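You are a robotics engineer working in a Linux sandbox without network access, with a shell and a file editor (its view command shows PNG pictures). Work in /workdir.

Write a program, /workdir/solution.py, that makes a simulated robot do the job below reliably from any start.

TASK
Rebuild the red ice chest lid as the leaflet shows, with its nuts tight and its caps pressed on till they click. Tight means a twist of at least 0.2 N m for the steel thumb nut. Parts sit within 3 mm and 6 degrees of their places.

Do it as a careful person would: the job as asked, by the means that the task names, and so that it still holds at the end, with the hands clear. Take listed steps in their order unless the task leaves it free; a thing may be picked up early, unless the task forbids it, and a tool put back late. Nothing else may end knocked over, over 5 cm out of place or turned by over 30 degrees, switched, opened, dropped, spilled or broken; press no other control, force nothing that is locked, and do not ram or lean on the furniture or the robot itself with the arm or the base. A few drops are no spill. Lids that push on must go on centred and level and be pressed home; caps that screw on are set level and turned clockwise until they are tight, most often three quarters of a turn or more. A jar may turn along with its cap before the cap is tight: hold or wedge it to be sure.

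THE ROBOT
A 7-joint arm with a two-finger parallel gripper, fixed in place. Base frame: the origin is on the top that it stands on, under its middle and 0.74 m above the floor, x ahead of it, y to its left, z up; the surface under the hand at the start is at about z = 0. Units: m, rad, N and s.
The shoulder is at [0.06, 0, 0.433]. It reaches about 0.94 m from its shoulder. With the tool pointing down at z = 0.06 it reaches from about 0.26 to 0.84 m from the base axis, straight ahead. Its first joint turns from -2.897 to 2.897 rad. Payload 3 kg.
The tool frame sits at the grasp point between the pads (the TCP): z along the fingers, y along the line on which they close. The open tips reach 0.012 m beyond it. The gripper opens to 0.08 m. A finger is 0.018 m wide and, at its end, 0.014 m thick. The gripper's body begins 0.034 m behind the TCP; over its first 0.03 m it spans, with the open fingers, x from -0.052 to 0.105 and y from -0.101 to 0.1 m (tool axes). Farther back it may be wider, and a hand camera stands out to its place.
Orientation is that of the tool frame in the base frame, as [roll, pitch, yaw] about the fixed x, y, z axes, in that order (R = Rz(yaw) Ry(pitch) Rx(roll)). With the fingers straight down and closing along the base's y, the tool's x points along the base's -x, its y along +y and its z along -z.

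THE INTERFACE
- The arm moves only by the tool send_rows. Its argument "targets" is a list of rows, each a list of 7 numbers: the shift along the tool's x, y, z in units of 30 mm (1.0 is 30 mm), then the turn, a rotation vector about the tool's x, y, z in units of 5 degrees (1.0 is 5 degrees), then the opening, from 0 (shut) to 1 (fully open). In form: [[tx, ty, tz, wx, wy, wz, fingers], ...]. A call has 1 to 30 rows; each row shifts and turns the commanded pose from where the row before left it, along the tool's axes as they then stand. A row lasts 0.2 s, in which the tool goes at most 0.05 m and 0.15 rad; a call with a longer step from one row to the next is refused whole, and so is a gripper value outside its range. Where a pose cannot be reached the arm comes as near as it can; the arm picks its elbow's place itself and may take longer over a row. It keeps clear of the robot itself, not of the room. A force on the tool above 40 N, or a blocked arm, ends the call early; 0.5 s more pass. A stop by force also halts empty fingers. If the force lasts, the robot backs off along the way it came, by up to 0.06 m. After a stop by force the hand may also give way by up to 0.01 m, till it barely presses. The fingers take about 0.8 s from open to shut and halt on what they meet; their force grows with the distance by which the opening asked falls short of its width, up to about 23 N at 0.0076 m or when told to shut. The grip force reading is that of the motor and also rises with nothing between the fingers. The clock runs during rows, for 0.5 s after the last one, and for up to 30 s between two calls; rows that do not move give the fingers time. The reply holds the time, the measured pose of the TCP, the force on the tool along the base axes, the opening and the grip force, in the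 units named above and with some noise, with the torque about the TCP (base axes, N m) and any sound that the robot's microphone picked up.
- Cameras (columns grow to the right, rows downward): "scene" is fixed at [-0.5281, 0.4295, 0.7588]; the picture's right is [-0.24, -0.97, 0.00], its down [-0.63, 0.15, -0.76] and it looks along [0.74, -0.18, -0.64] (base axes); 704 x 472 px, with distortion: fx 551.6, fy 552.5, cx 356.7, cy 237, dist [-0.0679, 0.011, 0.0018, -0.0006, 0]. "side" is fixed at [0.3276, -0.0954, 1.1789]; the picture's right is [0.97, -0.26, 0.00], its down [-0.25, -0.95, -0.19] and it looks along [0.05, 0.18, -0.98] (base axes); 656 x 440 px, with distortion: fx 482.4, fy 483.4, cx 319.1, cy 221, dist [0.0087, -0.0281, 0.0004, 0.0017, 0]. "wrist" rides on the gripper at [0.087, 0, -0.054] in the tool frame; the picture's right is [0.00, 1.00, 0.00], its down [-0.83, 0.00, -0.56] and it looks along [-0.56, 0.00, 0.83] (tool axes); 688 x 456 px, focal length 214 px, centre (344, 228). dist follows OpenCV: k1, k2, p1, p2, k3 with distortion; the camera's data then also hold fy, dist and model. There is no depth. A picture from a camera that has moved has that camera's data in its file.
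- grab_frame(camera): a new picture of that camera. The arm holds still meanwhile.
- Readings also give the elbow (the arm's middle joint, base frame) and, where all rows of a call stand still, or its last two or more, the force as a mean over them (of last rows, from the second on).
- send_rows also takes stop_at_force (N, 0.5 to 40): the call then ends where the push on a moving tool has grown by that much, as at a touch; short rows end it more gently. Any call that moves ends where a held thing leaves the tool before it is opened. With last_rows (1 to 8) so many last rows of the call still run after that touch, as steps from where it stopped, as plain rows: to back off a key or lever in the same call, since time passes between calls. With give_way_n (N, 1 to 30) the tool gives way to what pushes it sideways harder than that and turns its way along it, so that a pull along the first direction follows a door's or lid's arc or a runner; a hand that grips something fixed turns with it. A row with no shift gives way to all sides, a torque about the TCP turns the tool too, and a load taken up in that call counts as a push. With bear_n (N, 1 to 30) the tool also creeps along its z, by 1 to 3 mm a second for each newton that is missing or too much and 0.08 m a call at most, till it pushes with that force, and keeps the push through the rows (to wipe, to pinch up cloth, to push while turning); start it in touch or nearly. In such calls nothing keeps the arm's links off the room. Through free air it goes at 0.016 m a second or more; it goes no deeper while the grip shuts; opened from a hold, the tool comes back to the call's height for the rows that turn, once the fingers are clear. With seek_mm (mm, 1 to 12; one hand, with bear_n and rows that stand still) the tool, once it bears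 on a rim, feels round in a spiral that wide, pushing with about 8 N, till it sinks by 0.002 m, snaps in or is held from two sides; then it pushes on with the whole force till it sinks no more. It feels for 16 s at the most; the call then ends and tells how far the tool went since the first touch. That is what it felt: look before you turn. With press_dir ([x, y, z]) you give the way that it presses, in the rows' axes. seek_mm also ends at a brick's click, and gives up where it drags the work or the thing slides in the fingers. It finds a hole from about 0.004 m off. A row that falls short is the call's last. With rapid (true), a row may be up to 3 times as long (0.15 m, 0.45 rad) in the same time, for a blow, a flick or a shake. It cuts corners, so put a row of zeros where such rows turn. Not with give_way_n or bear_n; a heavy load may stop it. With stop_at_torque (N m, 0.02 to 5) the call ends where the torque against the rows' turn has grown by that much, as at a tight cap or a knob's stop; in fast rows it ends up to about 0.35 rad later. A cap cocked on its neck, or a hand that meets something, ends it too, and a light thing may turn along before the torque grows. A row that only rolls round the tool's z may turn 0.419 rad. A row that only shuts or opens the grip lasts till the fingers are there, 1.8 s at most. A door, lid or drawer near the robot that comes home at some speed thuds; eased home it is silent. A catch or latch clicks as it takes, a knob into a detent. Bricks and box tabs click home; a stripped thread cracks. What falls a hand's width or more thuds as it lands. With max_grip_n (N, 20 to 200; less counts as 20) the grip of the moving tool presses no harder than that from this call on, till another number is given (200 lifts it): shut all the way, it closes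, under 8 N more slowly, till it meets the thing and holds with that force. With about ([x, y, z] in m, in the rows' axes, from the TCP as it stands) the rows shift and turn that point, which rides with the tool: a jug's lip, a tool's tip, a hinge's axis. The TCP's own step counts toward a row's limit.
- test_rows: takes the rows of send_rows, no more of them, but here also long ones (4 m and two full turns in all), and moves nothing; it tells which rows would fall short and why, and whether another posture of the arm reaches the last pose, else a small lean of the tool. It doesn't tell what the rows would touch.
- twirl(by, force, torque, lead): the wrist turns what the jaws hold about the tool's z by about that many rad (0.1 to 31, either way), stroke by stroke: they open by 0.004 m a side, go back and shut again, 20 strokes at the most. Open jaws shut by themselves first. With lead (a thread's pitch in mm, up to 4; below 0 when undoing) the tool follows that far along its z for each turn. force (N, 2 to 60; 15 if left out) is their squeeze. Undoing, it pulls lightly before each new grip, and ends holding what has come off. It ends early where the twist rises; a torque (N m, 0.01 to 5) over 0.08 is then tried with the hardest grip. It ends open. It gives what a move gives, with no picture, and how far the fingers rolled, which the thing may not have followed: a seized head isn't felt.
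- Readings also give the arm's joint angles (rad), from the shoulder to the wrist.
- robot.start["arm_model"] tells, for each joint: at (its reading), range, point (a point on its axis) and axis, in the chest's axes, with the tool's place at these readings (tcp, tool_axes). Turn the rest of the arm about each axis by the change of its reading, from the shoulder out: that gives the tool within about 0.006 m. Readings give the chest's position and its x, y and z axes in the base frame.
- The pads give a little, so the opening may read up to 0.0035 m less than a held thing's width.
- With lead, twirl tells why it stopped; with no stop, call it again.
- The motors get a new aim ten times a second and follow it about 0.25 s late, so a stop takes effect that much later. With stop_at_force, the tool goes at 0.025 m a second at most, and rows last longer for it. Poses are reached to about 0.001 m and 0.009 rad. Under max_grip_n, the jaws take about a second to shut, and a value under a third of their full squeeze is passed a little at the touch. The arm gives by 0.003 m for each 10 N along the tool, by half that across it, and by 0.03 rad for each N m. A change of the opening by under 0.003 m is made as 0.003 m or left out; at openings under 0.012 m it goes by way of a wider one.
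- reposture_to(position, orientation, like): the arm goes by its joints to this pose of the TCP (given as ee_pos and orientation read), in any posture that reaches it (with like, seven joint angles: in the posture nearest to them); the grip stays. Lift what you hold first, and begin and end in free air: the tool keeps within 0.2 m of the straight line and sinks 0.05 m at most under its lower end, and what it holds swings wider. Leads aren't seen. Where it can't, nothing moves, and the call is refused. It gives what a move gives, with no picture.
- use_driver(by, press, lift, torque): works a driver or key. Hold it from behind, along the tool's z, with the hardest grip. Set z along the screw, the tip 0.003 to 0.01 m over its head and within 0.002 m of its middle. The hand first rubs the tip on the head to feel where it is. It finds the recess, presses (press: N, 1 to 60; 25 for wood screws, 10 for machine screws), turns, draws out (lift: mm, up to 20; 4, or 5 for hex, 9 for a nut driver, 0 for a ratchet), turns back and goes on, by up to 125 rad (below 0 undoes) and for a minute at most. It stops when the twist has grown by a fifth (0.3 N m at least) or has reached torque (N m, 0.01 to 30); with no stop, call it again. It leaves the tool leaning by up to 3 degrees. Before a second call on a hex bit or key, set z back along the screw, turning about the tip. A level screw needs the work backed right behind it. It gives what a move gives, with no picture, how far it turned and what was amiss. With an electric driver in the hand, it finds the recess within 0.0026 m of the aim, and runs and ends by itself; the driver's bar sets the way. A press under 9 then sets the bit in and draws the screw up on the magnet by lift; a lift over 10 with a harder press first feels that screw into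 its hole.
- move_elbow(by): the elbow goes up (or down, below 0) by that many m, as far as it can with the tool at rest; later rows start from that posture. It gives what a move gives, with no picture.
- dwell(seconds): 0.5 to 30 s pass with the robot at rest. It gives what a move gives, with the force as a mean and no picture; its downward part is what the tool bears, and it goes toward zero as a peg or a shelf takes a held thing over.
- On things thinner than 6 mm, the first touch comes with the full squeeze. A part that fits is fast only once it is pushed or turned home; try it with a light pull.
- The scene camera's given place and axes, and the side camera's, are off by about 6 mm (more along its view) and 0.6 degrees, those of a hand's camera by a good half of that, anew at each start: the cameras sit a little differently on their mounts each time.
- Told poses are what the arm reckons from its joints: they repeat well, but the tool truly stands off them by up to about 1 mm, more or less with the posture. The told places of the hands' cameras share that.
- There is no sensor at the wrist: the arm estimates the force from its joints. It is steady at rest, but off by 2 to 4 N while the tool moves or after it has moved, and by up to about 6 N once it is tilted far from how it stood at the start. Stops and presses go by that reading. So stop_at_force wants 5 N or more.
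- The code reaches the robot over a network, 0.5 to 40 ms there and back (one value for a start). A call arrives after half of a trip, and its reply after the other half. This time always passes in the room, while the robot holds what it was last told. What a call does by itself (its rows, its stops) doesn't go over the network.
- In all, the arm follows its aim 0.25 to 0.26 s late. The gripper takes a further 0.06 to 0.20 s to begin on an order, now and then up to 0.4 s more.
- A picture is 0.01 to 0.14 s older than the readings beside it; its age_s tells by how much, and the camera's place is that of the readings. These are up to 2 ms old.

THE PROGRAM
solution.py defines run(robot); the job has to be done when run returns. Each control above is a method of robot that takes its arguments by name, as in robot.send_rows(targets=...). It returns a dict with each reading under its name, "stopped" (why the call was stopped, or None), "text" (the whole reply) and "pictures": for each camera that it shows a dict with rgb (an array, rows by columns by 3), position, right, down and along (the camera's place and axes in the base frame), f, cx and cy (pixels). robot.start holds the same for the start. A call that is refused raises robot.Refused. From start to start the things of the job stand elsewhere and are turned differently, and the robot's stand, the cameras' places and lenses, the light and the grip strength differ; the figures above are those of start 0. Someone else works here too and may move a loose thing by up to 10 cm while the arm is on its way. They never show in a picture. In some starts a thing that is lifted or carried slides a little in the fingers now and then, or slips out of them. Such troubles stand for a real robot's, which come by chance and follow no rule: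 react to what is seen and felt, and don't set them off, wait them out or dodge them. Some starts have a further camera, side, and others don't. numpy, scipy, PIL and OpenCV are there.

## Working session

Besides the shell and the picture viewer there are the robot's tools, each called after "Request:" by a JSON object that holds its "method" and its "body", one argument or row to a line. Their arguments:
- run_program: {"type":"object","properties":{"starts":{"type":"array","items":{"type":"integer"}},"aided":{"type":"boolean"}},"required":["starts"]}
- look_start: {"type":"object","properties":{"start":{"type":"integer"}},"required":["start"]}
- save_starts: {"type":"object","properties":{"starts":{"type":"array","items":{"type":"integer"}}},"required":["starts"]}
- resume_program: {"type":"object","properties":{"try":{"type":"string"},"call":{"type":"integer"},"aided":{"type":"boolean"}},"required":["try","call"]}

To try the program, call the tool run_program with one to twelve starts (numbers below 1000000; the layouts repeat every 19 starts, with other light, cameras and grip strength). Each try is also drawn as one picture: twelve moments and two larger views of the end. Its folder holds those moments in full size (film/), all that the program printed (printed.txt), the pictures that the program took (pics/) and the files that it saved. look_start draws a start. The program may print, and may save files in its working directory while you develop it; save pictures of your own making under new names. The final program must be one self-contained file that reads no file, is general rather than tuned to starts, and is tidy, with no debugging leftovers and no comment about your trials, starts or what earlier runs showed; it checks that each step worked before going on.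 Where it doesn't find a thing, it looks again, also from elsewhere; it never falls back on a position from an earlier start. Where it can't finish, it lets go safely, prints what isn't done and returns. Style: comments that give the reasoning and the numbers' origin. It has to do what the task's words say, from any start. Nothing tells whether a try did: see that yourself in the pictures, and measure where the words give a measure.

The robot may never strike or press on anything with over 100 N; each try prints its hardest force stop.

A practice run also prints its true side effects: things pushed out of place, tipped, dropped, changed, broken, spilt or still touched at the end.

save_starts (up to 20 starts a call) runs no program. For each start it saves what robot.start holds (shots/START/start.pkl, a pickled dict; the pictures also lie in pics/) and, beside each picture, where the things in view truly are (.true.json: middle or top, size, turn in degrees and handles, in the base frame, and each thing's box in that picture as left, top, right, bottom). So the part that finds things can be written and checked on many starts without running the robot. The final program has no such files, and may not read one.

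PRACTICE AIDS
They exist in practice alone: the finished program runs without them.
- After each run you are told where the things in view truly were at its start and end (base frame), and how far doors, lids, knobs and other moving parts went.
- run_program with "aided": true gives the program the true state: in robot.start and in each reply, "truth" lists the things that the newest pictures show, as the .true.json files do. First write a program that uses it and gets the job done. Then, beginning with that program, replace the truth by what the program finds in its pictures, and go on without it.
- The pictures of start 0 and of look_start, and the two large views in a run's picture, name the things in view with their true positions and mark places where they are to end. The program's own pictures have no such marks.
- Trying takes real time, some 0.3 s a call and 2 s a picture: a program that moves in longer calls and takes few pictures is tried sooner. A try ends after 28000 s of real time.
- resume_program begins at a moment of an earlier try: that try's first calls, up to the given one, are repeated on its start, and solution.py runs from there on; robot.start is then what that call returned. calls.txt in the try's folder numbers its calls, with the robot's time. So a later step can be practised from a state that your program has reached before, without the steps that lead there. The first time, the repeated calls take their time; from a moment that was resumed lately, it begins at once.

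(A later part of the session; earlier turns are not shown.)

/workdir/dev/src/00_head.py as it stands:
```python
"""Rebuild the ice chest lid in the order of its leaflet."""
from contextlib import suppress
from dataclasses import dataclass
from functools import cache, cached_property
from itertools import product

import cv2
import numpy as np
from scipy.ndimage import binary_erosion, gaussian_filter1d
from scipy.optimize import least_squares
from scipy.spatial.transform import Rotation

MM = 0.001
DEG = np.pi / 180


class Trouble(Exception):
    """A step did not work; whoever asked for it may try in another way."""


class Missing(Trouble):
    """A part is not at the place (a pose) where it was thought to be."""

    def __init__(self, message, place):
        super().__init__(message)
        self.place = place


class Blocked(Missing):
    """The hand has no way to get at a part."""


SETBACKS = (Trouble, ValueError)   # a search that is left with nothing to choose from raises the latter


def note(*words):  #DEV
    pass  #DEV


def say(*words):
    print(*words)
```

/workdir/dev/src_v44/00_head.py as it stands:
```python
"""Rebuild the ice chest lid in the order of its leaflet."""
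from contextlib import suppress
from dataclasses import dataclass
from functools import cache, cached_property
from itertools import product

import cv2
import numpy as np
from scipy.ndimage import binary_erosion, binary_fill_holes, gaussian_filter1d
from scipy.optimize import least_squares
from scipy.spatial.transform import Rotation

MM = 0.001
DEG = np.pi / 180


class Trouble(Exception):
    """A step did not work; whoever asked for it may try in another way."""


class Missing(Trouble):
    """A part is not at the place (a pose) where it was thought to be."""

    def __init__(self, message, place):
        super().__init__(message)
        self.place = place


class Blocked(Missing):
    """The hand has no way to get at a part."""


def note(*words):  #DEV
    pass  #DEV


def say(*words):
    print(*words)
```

```bash
cd /workdir/dev; grep -n "def grips_for" -A70 src/60_hands.py; grep -n "TOPS" -B6 -A18 src/*.py | head -150
```

```text
45:def grips_for(kind):
46-    tilts, across, along = (0, 15, -15, 30, 43), (90, -90), (0, 180)
47-    if "foam" in kind:
48-        # 12 mm of the block between the pads, which is as much as will stand proud of the deck.
49-        ys = (0, -20, 20) if kind == "long foam" else (0, -10, 10)
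50-        grips = [Grip(0, y, 17, yaw, 41, abs(y) / 60, tilt) for y, yaw, tilt in product(ys, across, tilts)]
51-        grips += [Grip(0, y, 17, yaw, 41, abs(y) / 60, tilt, aside=aside)
52-                  for y, yaw, tilt, aside in product(ys, across, (0, 20), (-8, 8, -16, 16))]
53-        # In the lane between shell and leaflet, the hand's broad side has to lean away from the leaflet.
54-        grips += [Grip(0, y, tips, yaw, 41, 4 + abs(y) / 60 + roll / 20, roll=side * roll, aside=side * aside)
55-                  for y, tips, yaw, side, roll, aside in
56-                  product(np.multiply(ys, 1.4), (14, 18), across, (-1, 1), (10, 15, 20), (0, 7, 14))]
57-        if kind == "short foam":
58-            grips += [Grip(0, 0, 17, yaw, 64, 0.6, tilt) for yaw, tilt in product(along, tilts)]
59-        return grips
60-    if kind in PLATES:
61-        # By the ends of the row of holes, so that a push on the stud cannot tip the plate.
62-        if kind == "hinge":
63-            holds = [(0, 1, 90, 50, 0), (0, 9, 90, 50, 0.7), (0, 3.5, 0, 33, 1.5), (-18, 9, 0, 44, 1.5), (18, 9, 0, 44, 1.5)]
64-        else:
65-            holds = [(0, -1, 90, 52, 0), (0, -9, 90, 52, 0.7), (0, -11, 0, 48, 1.5)]
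66-        return [Grip(x, y, 1.5, yaw + half, width, price, tilt, skew=skew)
67-                for (x, y, yaw, width, price), half, tilt, skew in product(holds, along, tilts, (0, -20, 20))]
68-    if kind == "liner":
69-        return [Grip(x, 0, 16.5, yaw, 17.4, abs(x) / 30, tilt) for x, yaw, tilt in product((0, -15, 15), along, tilts)]
70-    if kind == "shell":   # by the rib between the middle pockets, 2 mm off their floors
71-        return [Grip(0, y, 10, yaw, 16, abs(y) / 20, tilt) for y, yaw, tilt in product((0, -10, 10), across, tilts)]
72-    if kind == "lid":     # by the liner's handle, across it or end to end
73-        return [Grip(0, 0, 42, yaw, width, price, tilt) for yaws, width, price in ((along, 17.4, 0), (across, 70, 0.5))
74-                for yaw, tilt in product(yaws, tilts)]
75-    # At 9 mm the fingertips stay above the latch's hook beside a nut, and the liner's back beside a cap.
76-    # Under the stand's plate the hand has to lean far back, and only the fingers' ends get there.
77-    width, yaws = 24 if kind == "nut" else 17.5, range(0, 360, 15)
78-    return ([Grip(0, 0, 9, yaw, width, 0, tilt) for yaw, tilt in product(yaws, tilts)]
79-            + [Grip(0, 0, 9, yaw, width, 1, tilt, aside=aside) for yaw, tilt, aside in product(yaws, (0, 30), (-20, 20))]
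80-            + [Grip(-short * np.cos(yaw * DEG), -short * np.sin(yaw * DEG), 6.5, yaw, width, short / 10, tilt)
81-               for yaw, tilt, short in product(range(0, 360, 5), (43, 49, 55), (4, 7))])
82-
83-
84-def rough_grips(part):
85-    """The grips for a part that lies awry: on each pair of faces whose normal is about level."""
86-    x, y, z = np.eye(3)
87-    rim = [(np.cos(angle), np.sin(angle), 0) for angle in np.arange(0, 180, 15) * DEG]
88-    foam = [((0, along, 15), axis, width) for along in (0, -15, 15, -25, 25) for axis, width in ((x, 41), (z, 30))]
89-    holds = {"long foam": foam, "short foam": foam + [((0, 0, 15), y, 64)],
90-             "hinge": [((0, along, 4), x, 50) for along in (3, -6, 13)] + [((0, 3.5, 4), y, 33), ((0, 0, 4), z, 8)],
91-             "latch": [((0, along, 4), x, 52) for along in (-5, -16, 6)] + [((0, -11, 7), y, 48), ((0, -5, 4), z, 8)],
92-             "liner": [((along, 0, 26), y, 17.4) for along in (0, -15, 15)],
93-             "nut": [((0, 0, 13), axis, 24) for axis in rim] + [((0, 0, 9), z, 18)],
94-             "cap": [((0, 0, 8.5), axis, 17.5) for axis in rim] + [((0, 0, 8.5), z, 17)]}[part.kind]
95-    grips = []
96-    for middle, axis, width in holds:
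97-        east, north, up = part.pose[:3, :3] @ axis
98-        if abs(up) < (0.7 if PERIOD[part.kind] else 0.3):
99-            frame = level(*carry(part.pose, [np.array(middle) * MM])[0, :2], np.arctan2(-east, north),
100-                          carry(part.pose, [np.array(middle) * MM])[0, 2]) @ turn(x=np.arcsin(up))
101-            grips += [Grip(0, 0, -deep, yaw, width, (12 - deep) / 6 + 3 * abs(up) - bool(tilt), tilt, frame=inverse(part.pose) @ frame)
102-                      for deep, yaw, tilt in product((12, 9, 6, 3, 0, -5)[:5 + ("foam" in part.kind)], (0, 180),
103-                                                     (0, 15, -15, -27, 30, 43))]
104-    return grips
105-
106-
107-def releases(kind, grip):
108-    """Poses over a level spot in which a part in a rough grip may be let go, with prices; the best first.
109-
110-    The hand leans as far as the table allows, to bring the part upright or at least nearer to it.
111-    """
112-    hand, held, options = hand_spheres(grip.width + 6 * MM), grip.held, []
113-    for tilt, roll in product(range(-40, 66, 5), range(-50, 51, 10)):
114-        tool = attitude(0, tilt, roll)
115-        pose = turn(z=-heading(tool @ held)) @ tool @ held
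src/60_hands.py-131-        poses.append(shift(*spot) @ hand @ shift(*-lowest))
src/60_hands.py-132-        prices.append(rank / 10 + (abs(tilt) + abs(roll)) / 30)
src/60_hands.py-133-    return np.array(poses), np.array(prices)
src/60_hands.py-134-
src/60_hands.py-135-
src/60_hands.py-136-# Where the fingertips can stand on a part to drag it (mm).
src/60_hands.py:137:TOPS = {"long foam": [(0, 0, 30.5), (0, -25, 30.5), (0, 25, 30.5)], "short foam": [(0, 0, 30.5)],
src/60_hands.py-138-        "hinge": [(0, 4, 8), (0, -7, 8), (-17, 0, 8), (17, 0, 8), (-18, 22, 12), (18, 22, 12)],
src/60_hands.py-139-        "latch": [(0, -5, 8), (0, 7, 8), (-18, -14, 8), (18, -14, 8)],
src/60_hands.py-140-        "liner": [(0, 0, 31), (-80, 0, 14.6), (80, 0, 14.6)], "nut": [(0, 0, 18)], "cap": [(0, 0, 17)]}
src/60_hands.py-141-
src/60_hands.py-142-
src/60_hands.py-143-@dataclass(eq=False)
src/60_hands.py-144-class Reach:
src/60_hands.py-145-    """How to get at a part: the way leads along the fingers to the grip."""
src/60_hands.py-146-    part: Part
src/60_hands.py-147-    grip: Grip
src/60_hands.py-148-    opening: float
src/60_hands.py-149-    way: Way
src/60_hands.py-150-    lift: Way = None   # the way by which the part could have come down
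src/60_hands.py-151-
src/60_hands.py-152-
src/60_hands.py-153-class Hands:
src/60_hands.py-154-    """Takes and leaves parts."""
src/60_hands.py-155-
--
src/60_hands.py-479-        tips, and follows only part of the way: it is better pushed from behind.
src/60_hands.py-480-        """
src/60_hands.py-481-        soft = "foam" in part.kind
src/60_hands.py-482-        for move in moves if soft else ():
src/60_hands.py-483-            line = part.pose[:3, 3] + (0, 0, 6 * MM) - np.arange(0, 0.09, 1 * MM)[:, None] * unit(move)
src/60_hands.py-484-            yield self.stands(line[part.box().distance(line) > 12 * MM][:15:7], boxes + [part.box()]), move, move
src/60_hands.py:485:        ways = self.stands(carry(part.pose, np.array(TOPS[part.kind]) * MM), boxes)
src/60_hands.py-486-        for move in moves:
src/60_hands.py-487-            yield ways, move * (1 + soft), move
src/60_hands.py-488-
src/60_hands.py-489-    def plan_drag(self, part):
src/60_hands.py-490-        """The Way by which the shut fingers slide a part to where it can be taken, or toward there; or None."""
src/60_hands.py-491-        boxes, body = self.bench.obstacles(part), part.spheres
src/60_hands.py-492-        moves = np.array([(far * np.cos(angle), far * np.sin(angle), 0)
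src/60_hands.py-493-                          for far, angle in product((0.03, 0.06, 0.09), np.arange(0, 360, 15) * DEG)])
src/60_hands.py-494-        # On its way the part must come no closer to anything than it is now, or than 5 mm.
src/60_hands.py-495-        swept = body[:, :3] + np.linspace(0, moves, 9, axis=1)[:, :, None]
src/60_hands.py-496-        gaps = clearance(boxes + STAND, swept, body[:, 3])
src/60_hands.py-497-        moves = moves[(gaps.min(1) > min(gaps[0, 0], 5 * MM) - 0.5 * MM) & self.bench.is_table(swept[:, -1])]
src/60_hands.py-498-        price = self.awkwardness(part, part.pose[:3, 3] + moves) + np.linalg.norm(moves, axis=1)
src/60_hands.py-499-        fallback, now = None, self.awkwardness(part, part.pose[None, :3, 3])
src/60_hands.py-500-        for ways, stroke, move in self.strokes(part, moves[np.argsort(price)[:20]], boxes):
src/60_hands.py-501-            paths = np.array([[hover, touch, shift(*stroke / 2) @ touch, shift(*stroke) @ touch, shift(*stroke) @ hover]
src/60_hands.py-502-                              for hover, touch in ways]).reshape(-1, 5, 4, 4)
src/60_hands.py-503-            postures, costs = self.arm.postures(paths, 0, boxes)
--
src/60_hands.py-513-    def drag(self, part):
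src/60_hands.py-514-        """Slide a flat part that cannot be gripped where it lies; gives whether there was a way to.
src/60_hands.py-515-
src/60_hands.py-516-        The fingertips go 2 mm lower than their spot, which on top of a part presses with about 5 N.
src/60_hands.py-517-        """
src/60_hands.py-518-        arm, before = self.arm, part.pose
src/60_hands.py:519:        way = self.plan_drag(part) if part.kind in TOPS and not part.awry else None
src/60_hands.py-520-        if way is None:
src/60_hands.py-521-            return False
src/60_hands.py-522-        arm.set_fingers(0)
src/60_hands.py-523-        arm.travel(way.poses[0], way.posture)
src/60_hands.py-524-        self.inspect(part)
src/60_hands.py-525-        if differ(part.pose, before) > 0.02:
src/60_hands.py-526-            return True
src/60_hands.py-527-        hover, touch, middle, end, _ = shift(*part.pose[:3, 3] - before[:3, 3]) @ way.poses
src/60_hands.py-528-        self.way_out, above = [hover], shift(z=4 * MM) @ touch
src/60_hands.py-529-        if arm.move(above @ shift(z=-0.03)) or arm.move(above, stop_at_force=8):
src/60_hands.py-530-            arm.vain.append(touch)
src/60_hands.py-531-            raise Missing(f"the fingers did not get down to the {part.kind}", part.pose)
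src/60_hands.py-532-        arm.move(shift(z=-2 * MM) @ touch, step=0.002)
src/60_hands.py-533-        arm.move(shift(z=-2 * MM) @ end, step=0.005, stop_at_force=15)
src/60_hands.py-534-        self.way_out = [shift(*(0, 0, 6 * MM) + 3 * MM * unit((touch - end)[:3, 3])) @ arm.aim, arm.aim @ shift(z=-self.HOVER)]
src/60_hands.py-535-        self.back_out()
src/60_hands.py-536-        arm.set_fingers(WIDE)
src/60_hands.py-537-        self.eyes.search(shift(*(middle - touch)[:3, 3]) @ part.pose, 0.09)
```

```bash
cd /workdir/dev; sed -n 1,44p src/60_hands.py; sed -n 153,420p src/60_hands.py; grep -n "liner" src/30_shapes.py src/00_head.py src/50_bench.py
```

```text
# ---------------------------------------------------------------------------
# Picking parts up and setting them down.
# ---------------------------------------------------------------------------

def in_hand(part_pose, tool, grip):
    """The part's pose in the tool frame once the pads have centred it and lie flat on it."""
    pose = inverse(tool) @ part_pose
    middle, axis = carry(pose, [grip.middle])[0], pose[:3, :3] @ grip.axis
    swing = np.cross(axis, (0, np.sign(axis[1]), 0))
    swing = unit(swing) * np.arcsin(np.linalg.norm(swing))
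    return shift(middle[0], 0, middle[2]) @ turn(*swing) @ shift(*-middle) @ pose


def attitude(yaw, tilt=0, roll=0):
    """The hand with its camera toward `yaw`, leaning back by `tilt` and sideways by `roll` (degrees)."""
    return turn(z=yaw * DEG) @ DOWN @ turn(y=tilt * DEG) @ turn(x=roll * DEG)


class Grip:
    """A way to take a part. It is given in mm and degrees, in the part's frame if that lies flat.

    The pads close at (x, y) on two faces `width` apart, the camera toward `yaw`, the lowest
    fingertip `tips` above the underside. For tight places the hand may lean back (`tilt`) or
    sideways (`roll`), or stand turned (`skew`) or off the middle (`aside`): closing then draws
    the light part into line. The price is 0 for the best grip, and under 1 for upright ones.
    For a part that lies awry the figures refer to another `frame`. With that, or with a roll,
    the grip is rough: it holds the part too vaguely for mounting, and serves to lay it down anew.
    """

    def __init__(self, x, y, tips, yaw, width, price, tilt=0, roll=0, skew=0, aside=0, frame=None):
        self.rough, frame = frame is not None or roll != 0, np.eye(4) if frame is None else frame
        self.width = width * MM
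        self.span = (width + 2 * abs(aside) + 30 * abs(np.sin(skew * DEG)) + 14 * abs(np.sin(roll * DEG))) * MM
        frame = frame @ shift(x * MM, y * MM, tips * MM + TIP * np.cos(tilt * DEG) + FINGER * abs(np.sin(tilt * DEG)))
        self.middle, self.axis = frame[:3, 3], (frame @ turn(z=yaw * DEG))[:3, 1]
        self.pose = frame @ attitude(yaw + skew, tilt, roll) @ shift(y=aside * MM)
        self.price = price + bool(tilt) + abs(tilt) / 40 + bool(skew or aside) + abs(skew) / 15 + abs(aside) / 16

    @property
    def held(self):
        return in_hand(np.eye(4), self.pose, self)


@cache
class Hands:
    """Takes and leaves parts."""

    HOVER = 0.075   # this far back from a grip, the part is in the middle of the hand's picture
    LIFT = 0.05     # carried this high, a part clears everything on the table or on the shell
    TOUCH = 6       # N; the force reading wanders by up to 4 N while the arm moves
    REGRIP = 8.0    # the price of a grip that has to be changed before the part can be mounted

    def __init__(self, arm, bench, eyes):
        self.arm, self.bench, self.eyes = arm, bench, eyes
        self.grip = None
        self.origin = None    # where the held part was taken from
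        self.way_out = []     # tool poses that lead from the work back to free air
        self.depth = 0        # how many parts are waiting for others to be moved
        self.doubted = None   # the pose of the part that last seemed to have moved under the hand

    def hold(self, part):
        self.bench.held = part
        self.arm.load = NOTHING if part is None else part.spheres

    def shut(self, kind):
        """Hard parts get the full grip, foam no more than it takes to hold it safely."""
        self.arm.set_fingers(0, max_grip_n=22 if "foam" in kind else 200)

    def feels(self, kind, grip):
        """Whether the shut fingers have the part. Foam gives by about 17 mm, the pads by up to 3.5 mm."""
        give = 30 * MM if "foam" in kind else 5 * MM
        return grip.width - give < self.arm.opening < grip.width + 3 * MM

    def carefully(self, stopped=None):
        """Check a move that was made with a part in the hand."""
        kind = self.bench.held.kind
        if self.arm.dropped or not self.feels(kind, self.grip):
            raise Trouble(f"the {kind} slipped out of the fingers")
        if stopped:
            raise Trouble(f"a move with the {kind} was stopped: {stopped}")

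    def back_out(self):
        """Go back to free air, from as far as the tool has got on its way in; gives the reason if that fails."""
        poses, self.way_out, here = self.way_out, [], self.arm.aim
        legs = [k for k, (a, b) in enumerate(zip(poses, poses[1:]), 1)
                if differ(a, here) + differ(here, b) < differ(a, b) + 2 * MM]
        return self.arm.move(*poses[max(legs, default=0):], step=0.02) if poses else None

    # -- picking --

    def reaches(self, part, grips, boxes):
        """The free ways to those grips, with 7 mm beside each pad or, at a price, 3 mm."""
        own = part.boxes(-0.5 * MM) if PERIOD[part.kind] else []
        for span, (room, penalty) in product({grip.span for grip in grips}, ((14 * MM, 0), (6 * MM, 0.5))):
            some, opening = [grip for grip in grips if grip.span == span], min(WIDE, span + room)
            ways = np.array([[part.pose @ grip.pose @ shift(z=-back) for back in (self.HOVER, 0.03, 0)] for grip in some])
            postures, costs = self.arm.postures(ways, opening, boxes + own)
            # The robot itself stays 9 to 16 mm off its stand, and refuses rows that lead closer.
            for gap, others, rate in ((8 * MM, boxes, 100), (16 * MM, [], 200)):
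                costs += rate * np.maximum(0, gap - self.arm.hand_gap(ways[:, -1], opening, others, table=False))
            costs += penalty
            for grip, poses, posture, cost in zip(some, ways, postures, costs):
                if np.isfinite(cost):
                    yield Reach(part, grip, opening, Way(cost + grip.price, poses, posture))

    def lifting(self, held, tool, grip, boxes):
        """The way by which a part, gripped at this tool pose, could have come down."""
        return self.arm.way_in([tool], grip.width, boxes, held.spheres, self.LIFT)

    def plan_pick(self, part, onward=lambda grip: 0.0, ignoring=()):
        """The cheapest Reach for a part, or None. `onward` gives the cost of going on from a grip."""
        boxes, grips = self.bench.obstacles(part, *ignoring), rough_grips(part) if part.awry else grips_for(part.kind)
        best, enough = None, np.inf   # reaches that cost more than `enough` will hardly be better in all
        for price in sorted({int(grip.price) for grip in grips}):
            if price > enough:
                break
            found = self.reaches(part, [grip for grip in grips if int(grip.price) == price], boxes)
            for reach in sorted(found, key=lambda reach: reach.way.cost):
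                if reach.way.cost > enough:
                    break
                there = reach.way.cost
                further = releases(part.kind, reach.grip)[0][0] if reach.grip.rough else onward(reach.grip)
                reach.way.cost += further
                if best is None or reach.way.cost < best.way.cost:
                    reach.lift = self.lifting(Part(part.kind, reach.grip.held), reach.way.poses[-1], reach.grip, boxes)
                if reach.lift:
                    best, enough = reach, there + (further if further >= self.REGRIP or reach.grip.rough else further / 2)
        return best

    def plan_any(self, parts, onward=lambda grip: 0.0):
        """The cheapest Reach for one of the parts; or None, after a look or a move so that there may be one."""
        if reaches := [reach for part in parts if (reach := self.plan_pick(part, onward))]:
            return min(reaches, key=lambda reach: reach.way.cost)
        if unchecked := [part for part in parts if part.merit < 1]:
            self.eyes.check(unchecked)
        elif not (any(self.make_way(part, onward) for part in parts) or any(map(self.drag, parts))):
            for part in parts:
                self.bench.distrust(part)
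            raise Blocked(f"no {parts[0].kind} can be reached", parts[0].pose)
        return None

    def inspect(self, part):
        """Measure a part from where the hand hovers over it."""
        view = self.eyes.snap()
        if part.kind not in WHOLE:
            if not self.eyes.identify(part, [view]):
                raise Missing(f"the {part.kind} is not where it was seen", part.pose)
        elif (pose := self.bench.shell_in(view, part.pose[:3, 3])) is not None:
            part.pose = pose
        else:
            self.eyes.follow_shell()
            raise Trouble("the shell had moved")

    def has_moved(self, part):
        """A last look before closing: an oblong part may have slid along the pads unfelt."""
        if not PERIOD[part.kind] or part.kind in WHOLE or part.awry or (
                self.doubted is not None and differ(self.doubted, part.pose) < 3 * MM):
            return False
        fit = fit_part([self.eyes.snap()], part, 8 * MM)
        note("last look", round(fit.support, 2), fit.count, (fit.pose[:3, 3] - part.pose[:3, 3]) / MM)
        self.doubted = part.pose if fit.support < 0.3 or apart(fit.pose, part.pose) > 3 * MM else None
        return self.doubted is not None

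    def draw_in(self, reach):
        """Draw a part into line with the pads and measure it anew, as that shifts it along them by 2 to 4 mm."""
        arm, part = self.arm, reach.part
        self.shut(part.kind)
        drawn = arm.pose @ in_hand(part.pose, arm.pose, reach.grip)
        arm.set_fingers(reach.opening)
        fit = fit_part([self.eyes.snap()], Part(part.kind, level(*drawn[:2, 3], heading(drawn))), 5 * MM)
        note("drawn in", round(fit.support, 2), fit.count, (inverse(drawn) @ fit.pose)[:3, 3] / MM)
        if fit.support > 0.5 and fit.count > 15:
            part.pose = fit.pose

    def missed(self, part, message):
        """The Trouble after a grip that failed: the part was seen amiss, or has been upset."""
        self.bench.distrust(part)
        return Missing(message, part.pose)

    def pick(self, reach):
        """Look once more from above a part, take it and lift it. Gives False if it has to be planned anew."""
        arm, part, grip = self.arm, reach.part, reach.grip
        kind, upward, hover, boxes = part.kind, part.pose[:3, 2], reach.way.poses[0], self.bench.obstacles(part)
        arm.set_fingers(reach.opening)
        arm.travel(hover, reach.way.posture)
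        self.inspect(part)
        goal = part.pose @ grip.pose
        if not PERIOD[kind]:
            goal[:3, :3] = hover[:3, :3]
        if (part.kind != kind or part.pose[:3, 2] @ upward < 0 or differ(goal, reach.way.poses[-1]) > 0.03
                or arm.hand_gap(goal[None], reach.opening, boxes)[0] < -1.5 * MM):
            return False
        self.way_out = [goal @ shift(z=-self.HOVER)]
        stopped = arm.move(goal @ shift(z=-0.035))
        for force in (self.TOUCH, 1.5 * self.TOUCH) * (not stopped):   # the first stop may be a false one
            if arm.move(goal, stop_at_force=force) in (None, OUT_OF_REACH) or arm.told("passed its limit"):
                break
        barred = arm.told(OUT_OF_REACH)
        short = np.linalg.norm(arm.pose[:3, 3] - goal[:3, 3]) > (5 * MM if barred else 2.5 * MM)
        if short:
            arm.vain.append(goal)
        if short and not barred:
            raise self.missed(part, f"the fingers did not get down to the {kind}")
        if short or self.has_moved(part):
            self.back_out()
            return False
        if grip.span > grip.width and not grip.rough:
            self.draw_in(reach)
        self.shut(kind)
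        gripped = arm.pose
        if not self.feels(kind, grip):
            width = arm.opening
            arm.set_fingers(reach.opening)
            raise self.missed(part, f"the fingers closed to {width / MM:.0f} mm on the {kind}")
        if part.awry and arm.move(shift(z=15 * MM) @ arm.aim, step=0.004, stop_at_force=9) and not arm.dropped:
            arm.set_fingers(reach.opening)
            raise self.missed(part, f"the {kind} is stuck")
        self.bench.loose = [other for other in self.bench.loose if other is not part]
        self.grip, self.origin = grip, part.pose
        self.hold(Part(kind, in_hand(part.pose, gripped, grip), 1.0))
        if way := self.lifting(self.bench.held, arm.aim, grip, boxes):
            self.way_out = list(way.poses[-2::-1])
        self.carefully(self.back_out())
        return True

    def take(self, plan):
        """Pick what `plan()` gives; plan anew if it gives nothing yet, or if a close look changes the plan."""
        for _ in range(20):
            if (reach := plan()) and self.pick(reach):
                return
        raise Trouble("no part could be taken")

    # -- setting down --

    def plan_place(self, places, held, grip, prices=0.0):
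        """The cheapest Way that sets the held part down in one of the poses, or None."""
        opening = min(WIDE, grip.width + 6 * MM)
        ends, hand = np.array(places) @ inverse(held.pose), hand_spheres(opening)
        # A hand that leans far back has little room above the table, and may have gripped a little low.
        ends[:, 2, 3] += np.maximum(0, 1 * MM - clearance([TABLE], carry(ends, hand[:, :3]), hand[:, 3]))
        return self.arm.way_in(ends, opening, self.bench.obstacles(held), held.spheres, self.LIFT, prices)

    def bring(self, way):
        """Carry the held part along a way until it is over the end."""
        self.arm.travel(way.poses[0], way.posture)
        self.way_out = list(way.poses[-2::-1])
        self.carefully(self.arm.move(*way.poses[1:-1], step=0.02, stop_at_force=15))

    def let_go(self):
        """Ease off first, or the fingertips would be pressed onto whatever bears the part."""
        self.arm.move(shift(z=1.2 * MM) @ self.arm.aim)
        self.arm.set_fingers(self.grip.width + 6 * MM)
        self.hold(None)

    def set_down(self, way, part):
        """Carry the held part along a Way and lower it till it touches; it should then lie as `part` says."""
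        arm, goal = self.arm, way.poses[-1]
        self.bring(way)
        self.carefully(arm.move(shift(z=min(15 * MM, arm.aim[2, 3] - goal[2, 3])) @ goal))
        # The first stop may be a false one. The heavy shell sags in the grip, and so touches early.
        for _ in range(2):
            if arm.pose[2, 3] > goal[2, 3] + (8 if part.kind in WHOLE and arm.reading["stopped"] else 2) * MM:
                arm.move(shift(z=-1 * MM) @ goal, step=0.003, stop_at_force=self.TOUCH)
                self.carefully()
        if self.grip.rough:
            self.bench.released = self.bench.held.within(arm.pose)
        self.let_go()
        # A level leg would take the part along: leave straight upward wherever the stand allows.
        upward = [shift(z=z) @ arm.aim for z in np.linspace(self.LIFT, 0.01, 5)]
        if np.isfinite(arm.postures([upward], arm.opening, self.bench.furniture())[1][0]):
            self.way_out = upward[:1]
        if self.grip.rough:
            self.bench.strays.append(self.bench.released)
        elif part.kind in WHOLE:
            self.bench.shell = part.pose
        else:
            self.bench.loose.append(part)
        self.back_out()
        self.eyes.round_up()

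    def free_places(self, kind, yaws, boxes, margin):
        """Poses in which a part would lie on bare table, `margin` off the boxes."""
        body = SHAPES[kind].spheres
        body = body[body[:, 2] < 6 * MM]
        places = np.array([level(*spot[:2], heading(self.bench.frame) + yaw)
                           for spot, yaw in product(self.eyes.table_points(0.03), yaws)])
        places = places[self.bench.is_table(carry(places, body[:, :3]))]
        return places[clearance(boxes + STAND, carry(places, body[:, :3]), body[:, 3]) > margin]

    def awkwardness(self, part, spots):
        """How hard the part would be to take at each spot: for walls, neighbours and the arm's reach."""
        cramped = np.min([box.distance(spots + (0, 0, 0.08)) for box in self.bench.furniture() + STAND], 0)
        crowded = np.min([box.distance(spots) for box in self.bench.obstacles(part)], 0) - part.shape.radius
        stretch = np.abs(np.linalg.norm(spots[:, :2] - AXIS, axis=1) - 0.48)
        behind = np.abs(np.arctan2(spots[:, 1], spots[:, 0] - AXIS[0]))   # the first joint ends at 2.9 rad
        return 10 * np.maximum(0, [0.125 - cramped, 0.03 - crowded, stretch - 0.18, (behind - 2.5) / 5]).sum(0)

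    def put_aside(self, onward=lambda grip: 0.0):
        """Set the held part down on a free spot near by, from which it can be taken in a good grip."""
        arm, bench, held, rough = self.arm, self.bench, self.bench.held, self.grip.rough
        yaws = np.arange(0, 360, 30) * DEG
        places = self.free_places(held.kind, yaws if PERIOD[held.kind] else (0,), bench.obstacles() + bench.reserved,
                                  0.024 if rough else 0.015)
        spots = places[:, :3, 3]
        price = np.linalg.norm(spots[:, :2] - arm.pose[:2, 3], axis=1) + self.awkwardness(held, spots)
        # Each spot is tried in all its free turns; the place that the part came from comes last.
        choices = [places[(spots == spot).all(1)] for spot in dict.fromkeys(map(tuple, spots[np.argsort(price)]))][:12]
        if not PERIOD[held.kind]:
            choices = [[choice[0] @ turn(z=yaw) for yaw in yaws] for choice in choices]
        rests = [pose for _, pose in releases(held.kind, self.grip)[:24:3]] if rough else [np.eye(4)]
        for rest, choice in product(rests, choices):
            if way := self.plan_place(choice @ rest, held, self.grip):
src/30_shapes.py:163:    "liner": Shape([block(-141, 141, -47, 47, 0, 4, 6), block(-115.5, 115.5, -52.7, 52.7, 0, 14.6, 6),
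src/30_shapes.py:177:NEEDED = {"long foam": 2, "short foam": 2, "hinge": 2, "latch": 1, "nut": 3, "liner": 1, "cap": 4}
src/30_shapes.py:179:RIVALS = (("liner",), ("long foam", "short foam"), PLATES, ("nut", "cap"))
src/30_shapes.py:181:PERIOD = {"long foam": np.pi, "short foam": np.pi, "hinge": 2 * np.pi, "latch": 2 * np.pi, "liner": np.pi,
src/30_shapes.py:185:          "liner": (0.001, 0.014), "nut": (0.018,), "cap": (0.004, 0.017)}
src/30_shapes.py:237:# of hinges and latch, the caps on the liner's 4 mm flanges.
src/30_shapes.py:241:         + [Part("liner", shift(z=DECK))]
src/50_bench.py:387:        """A plan of the table round a place; it runs on by half a liner's length."""
```

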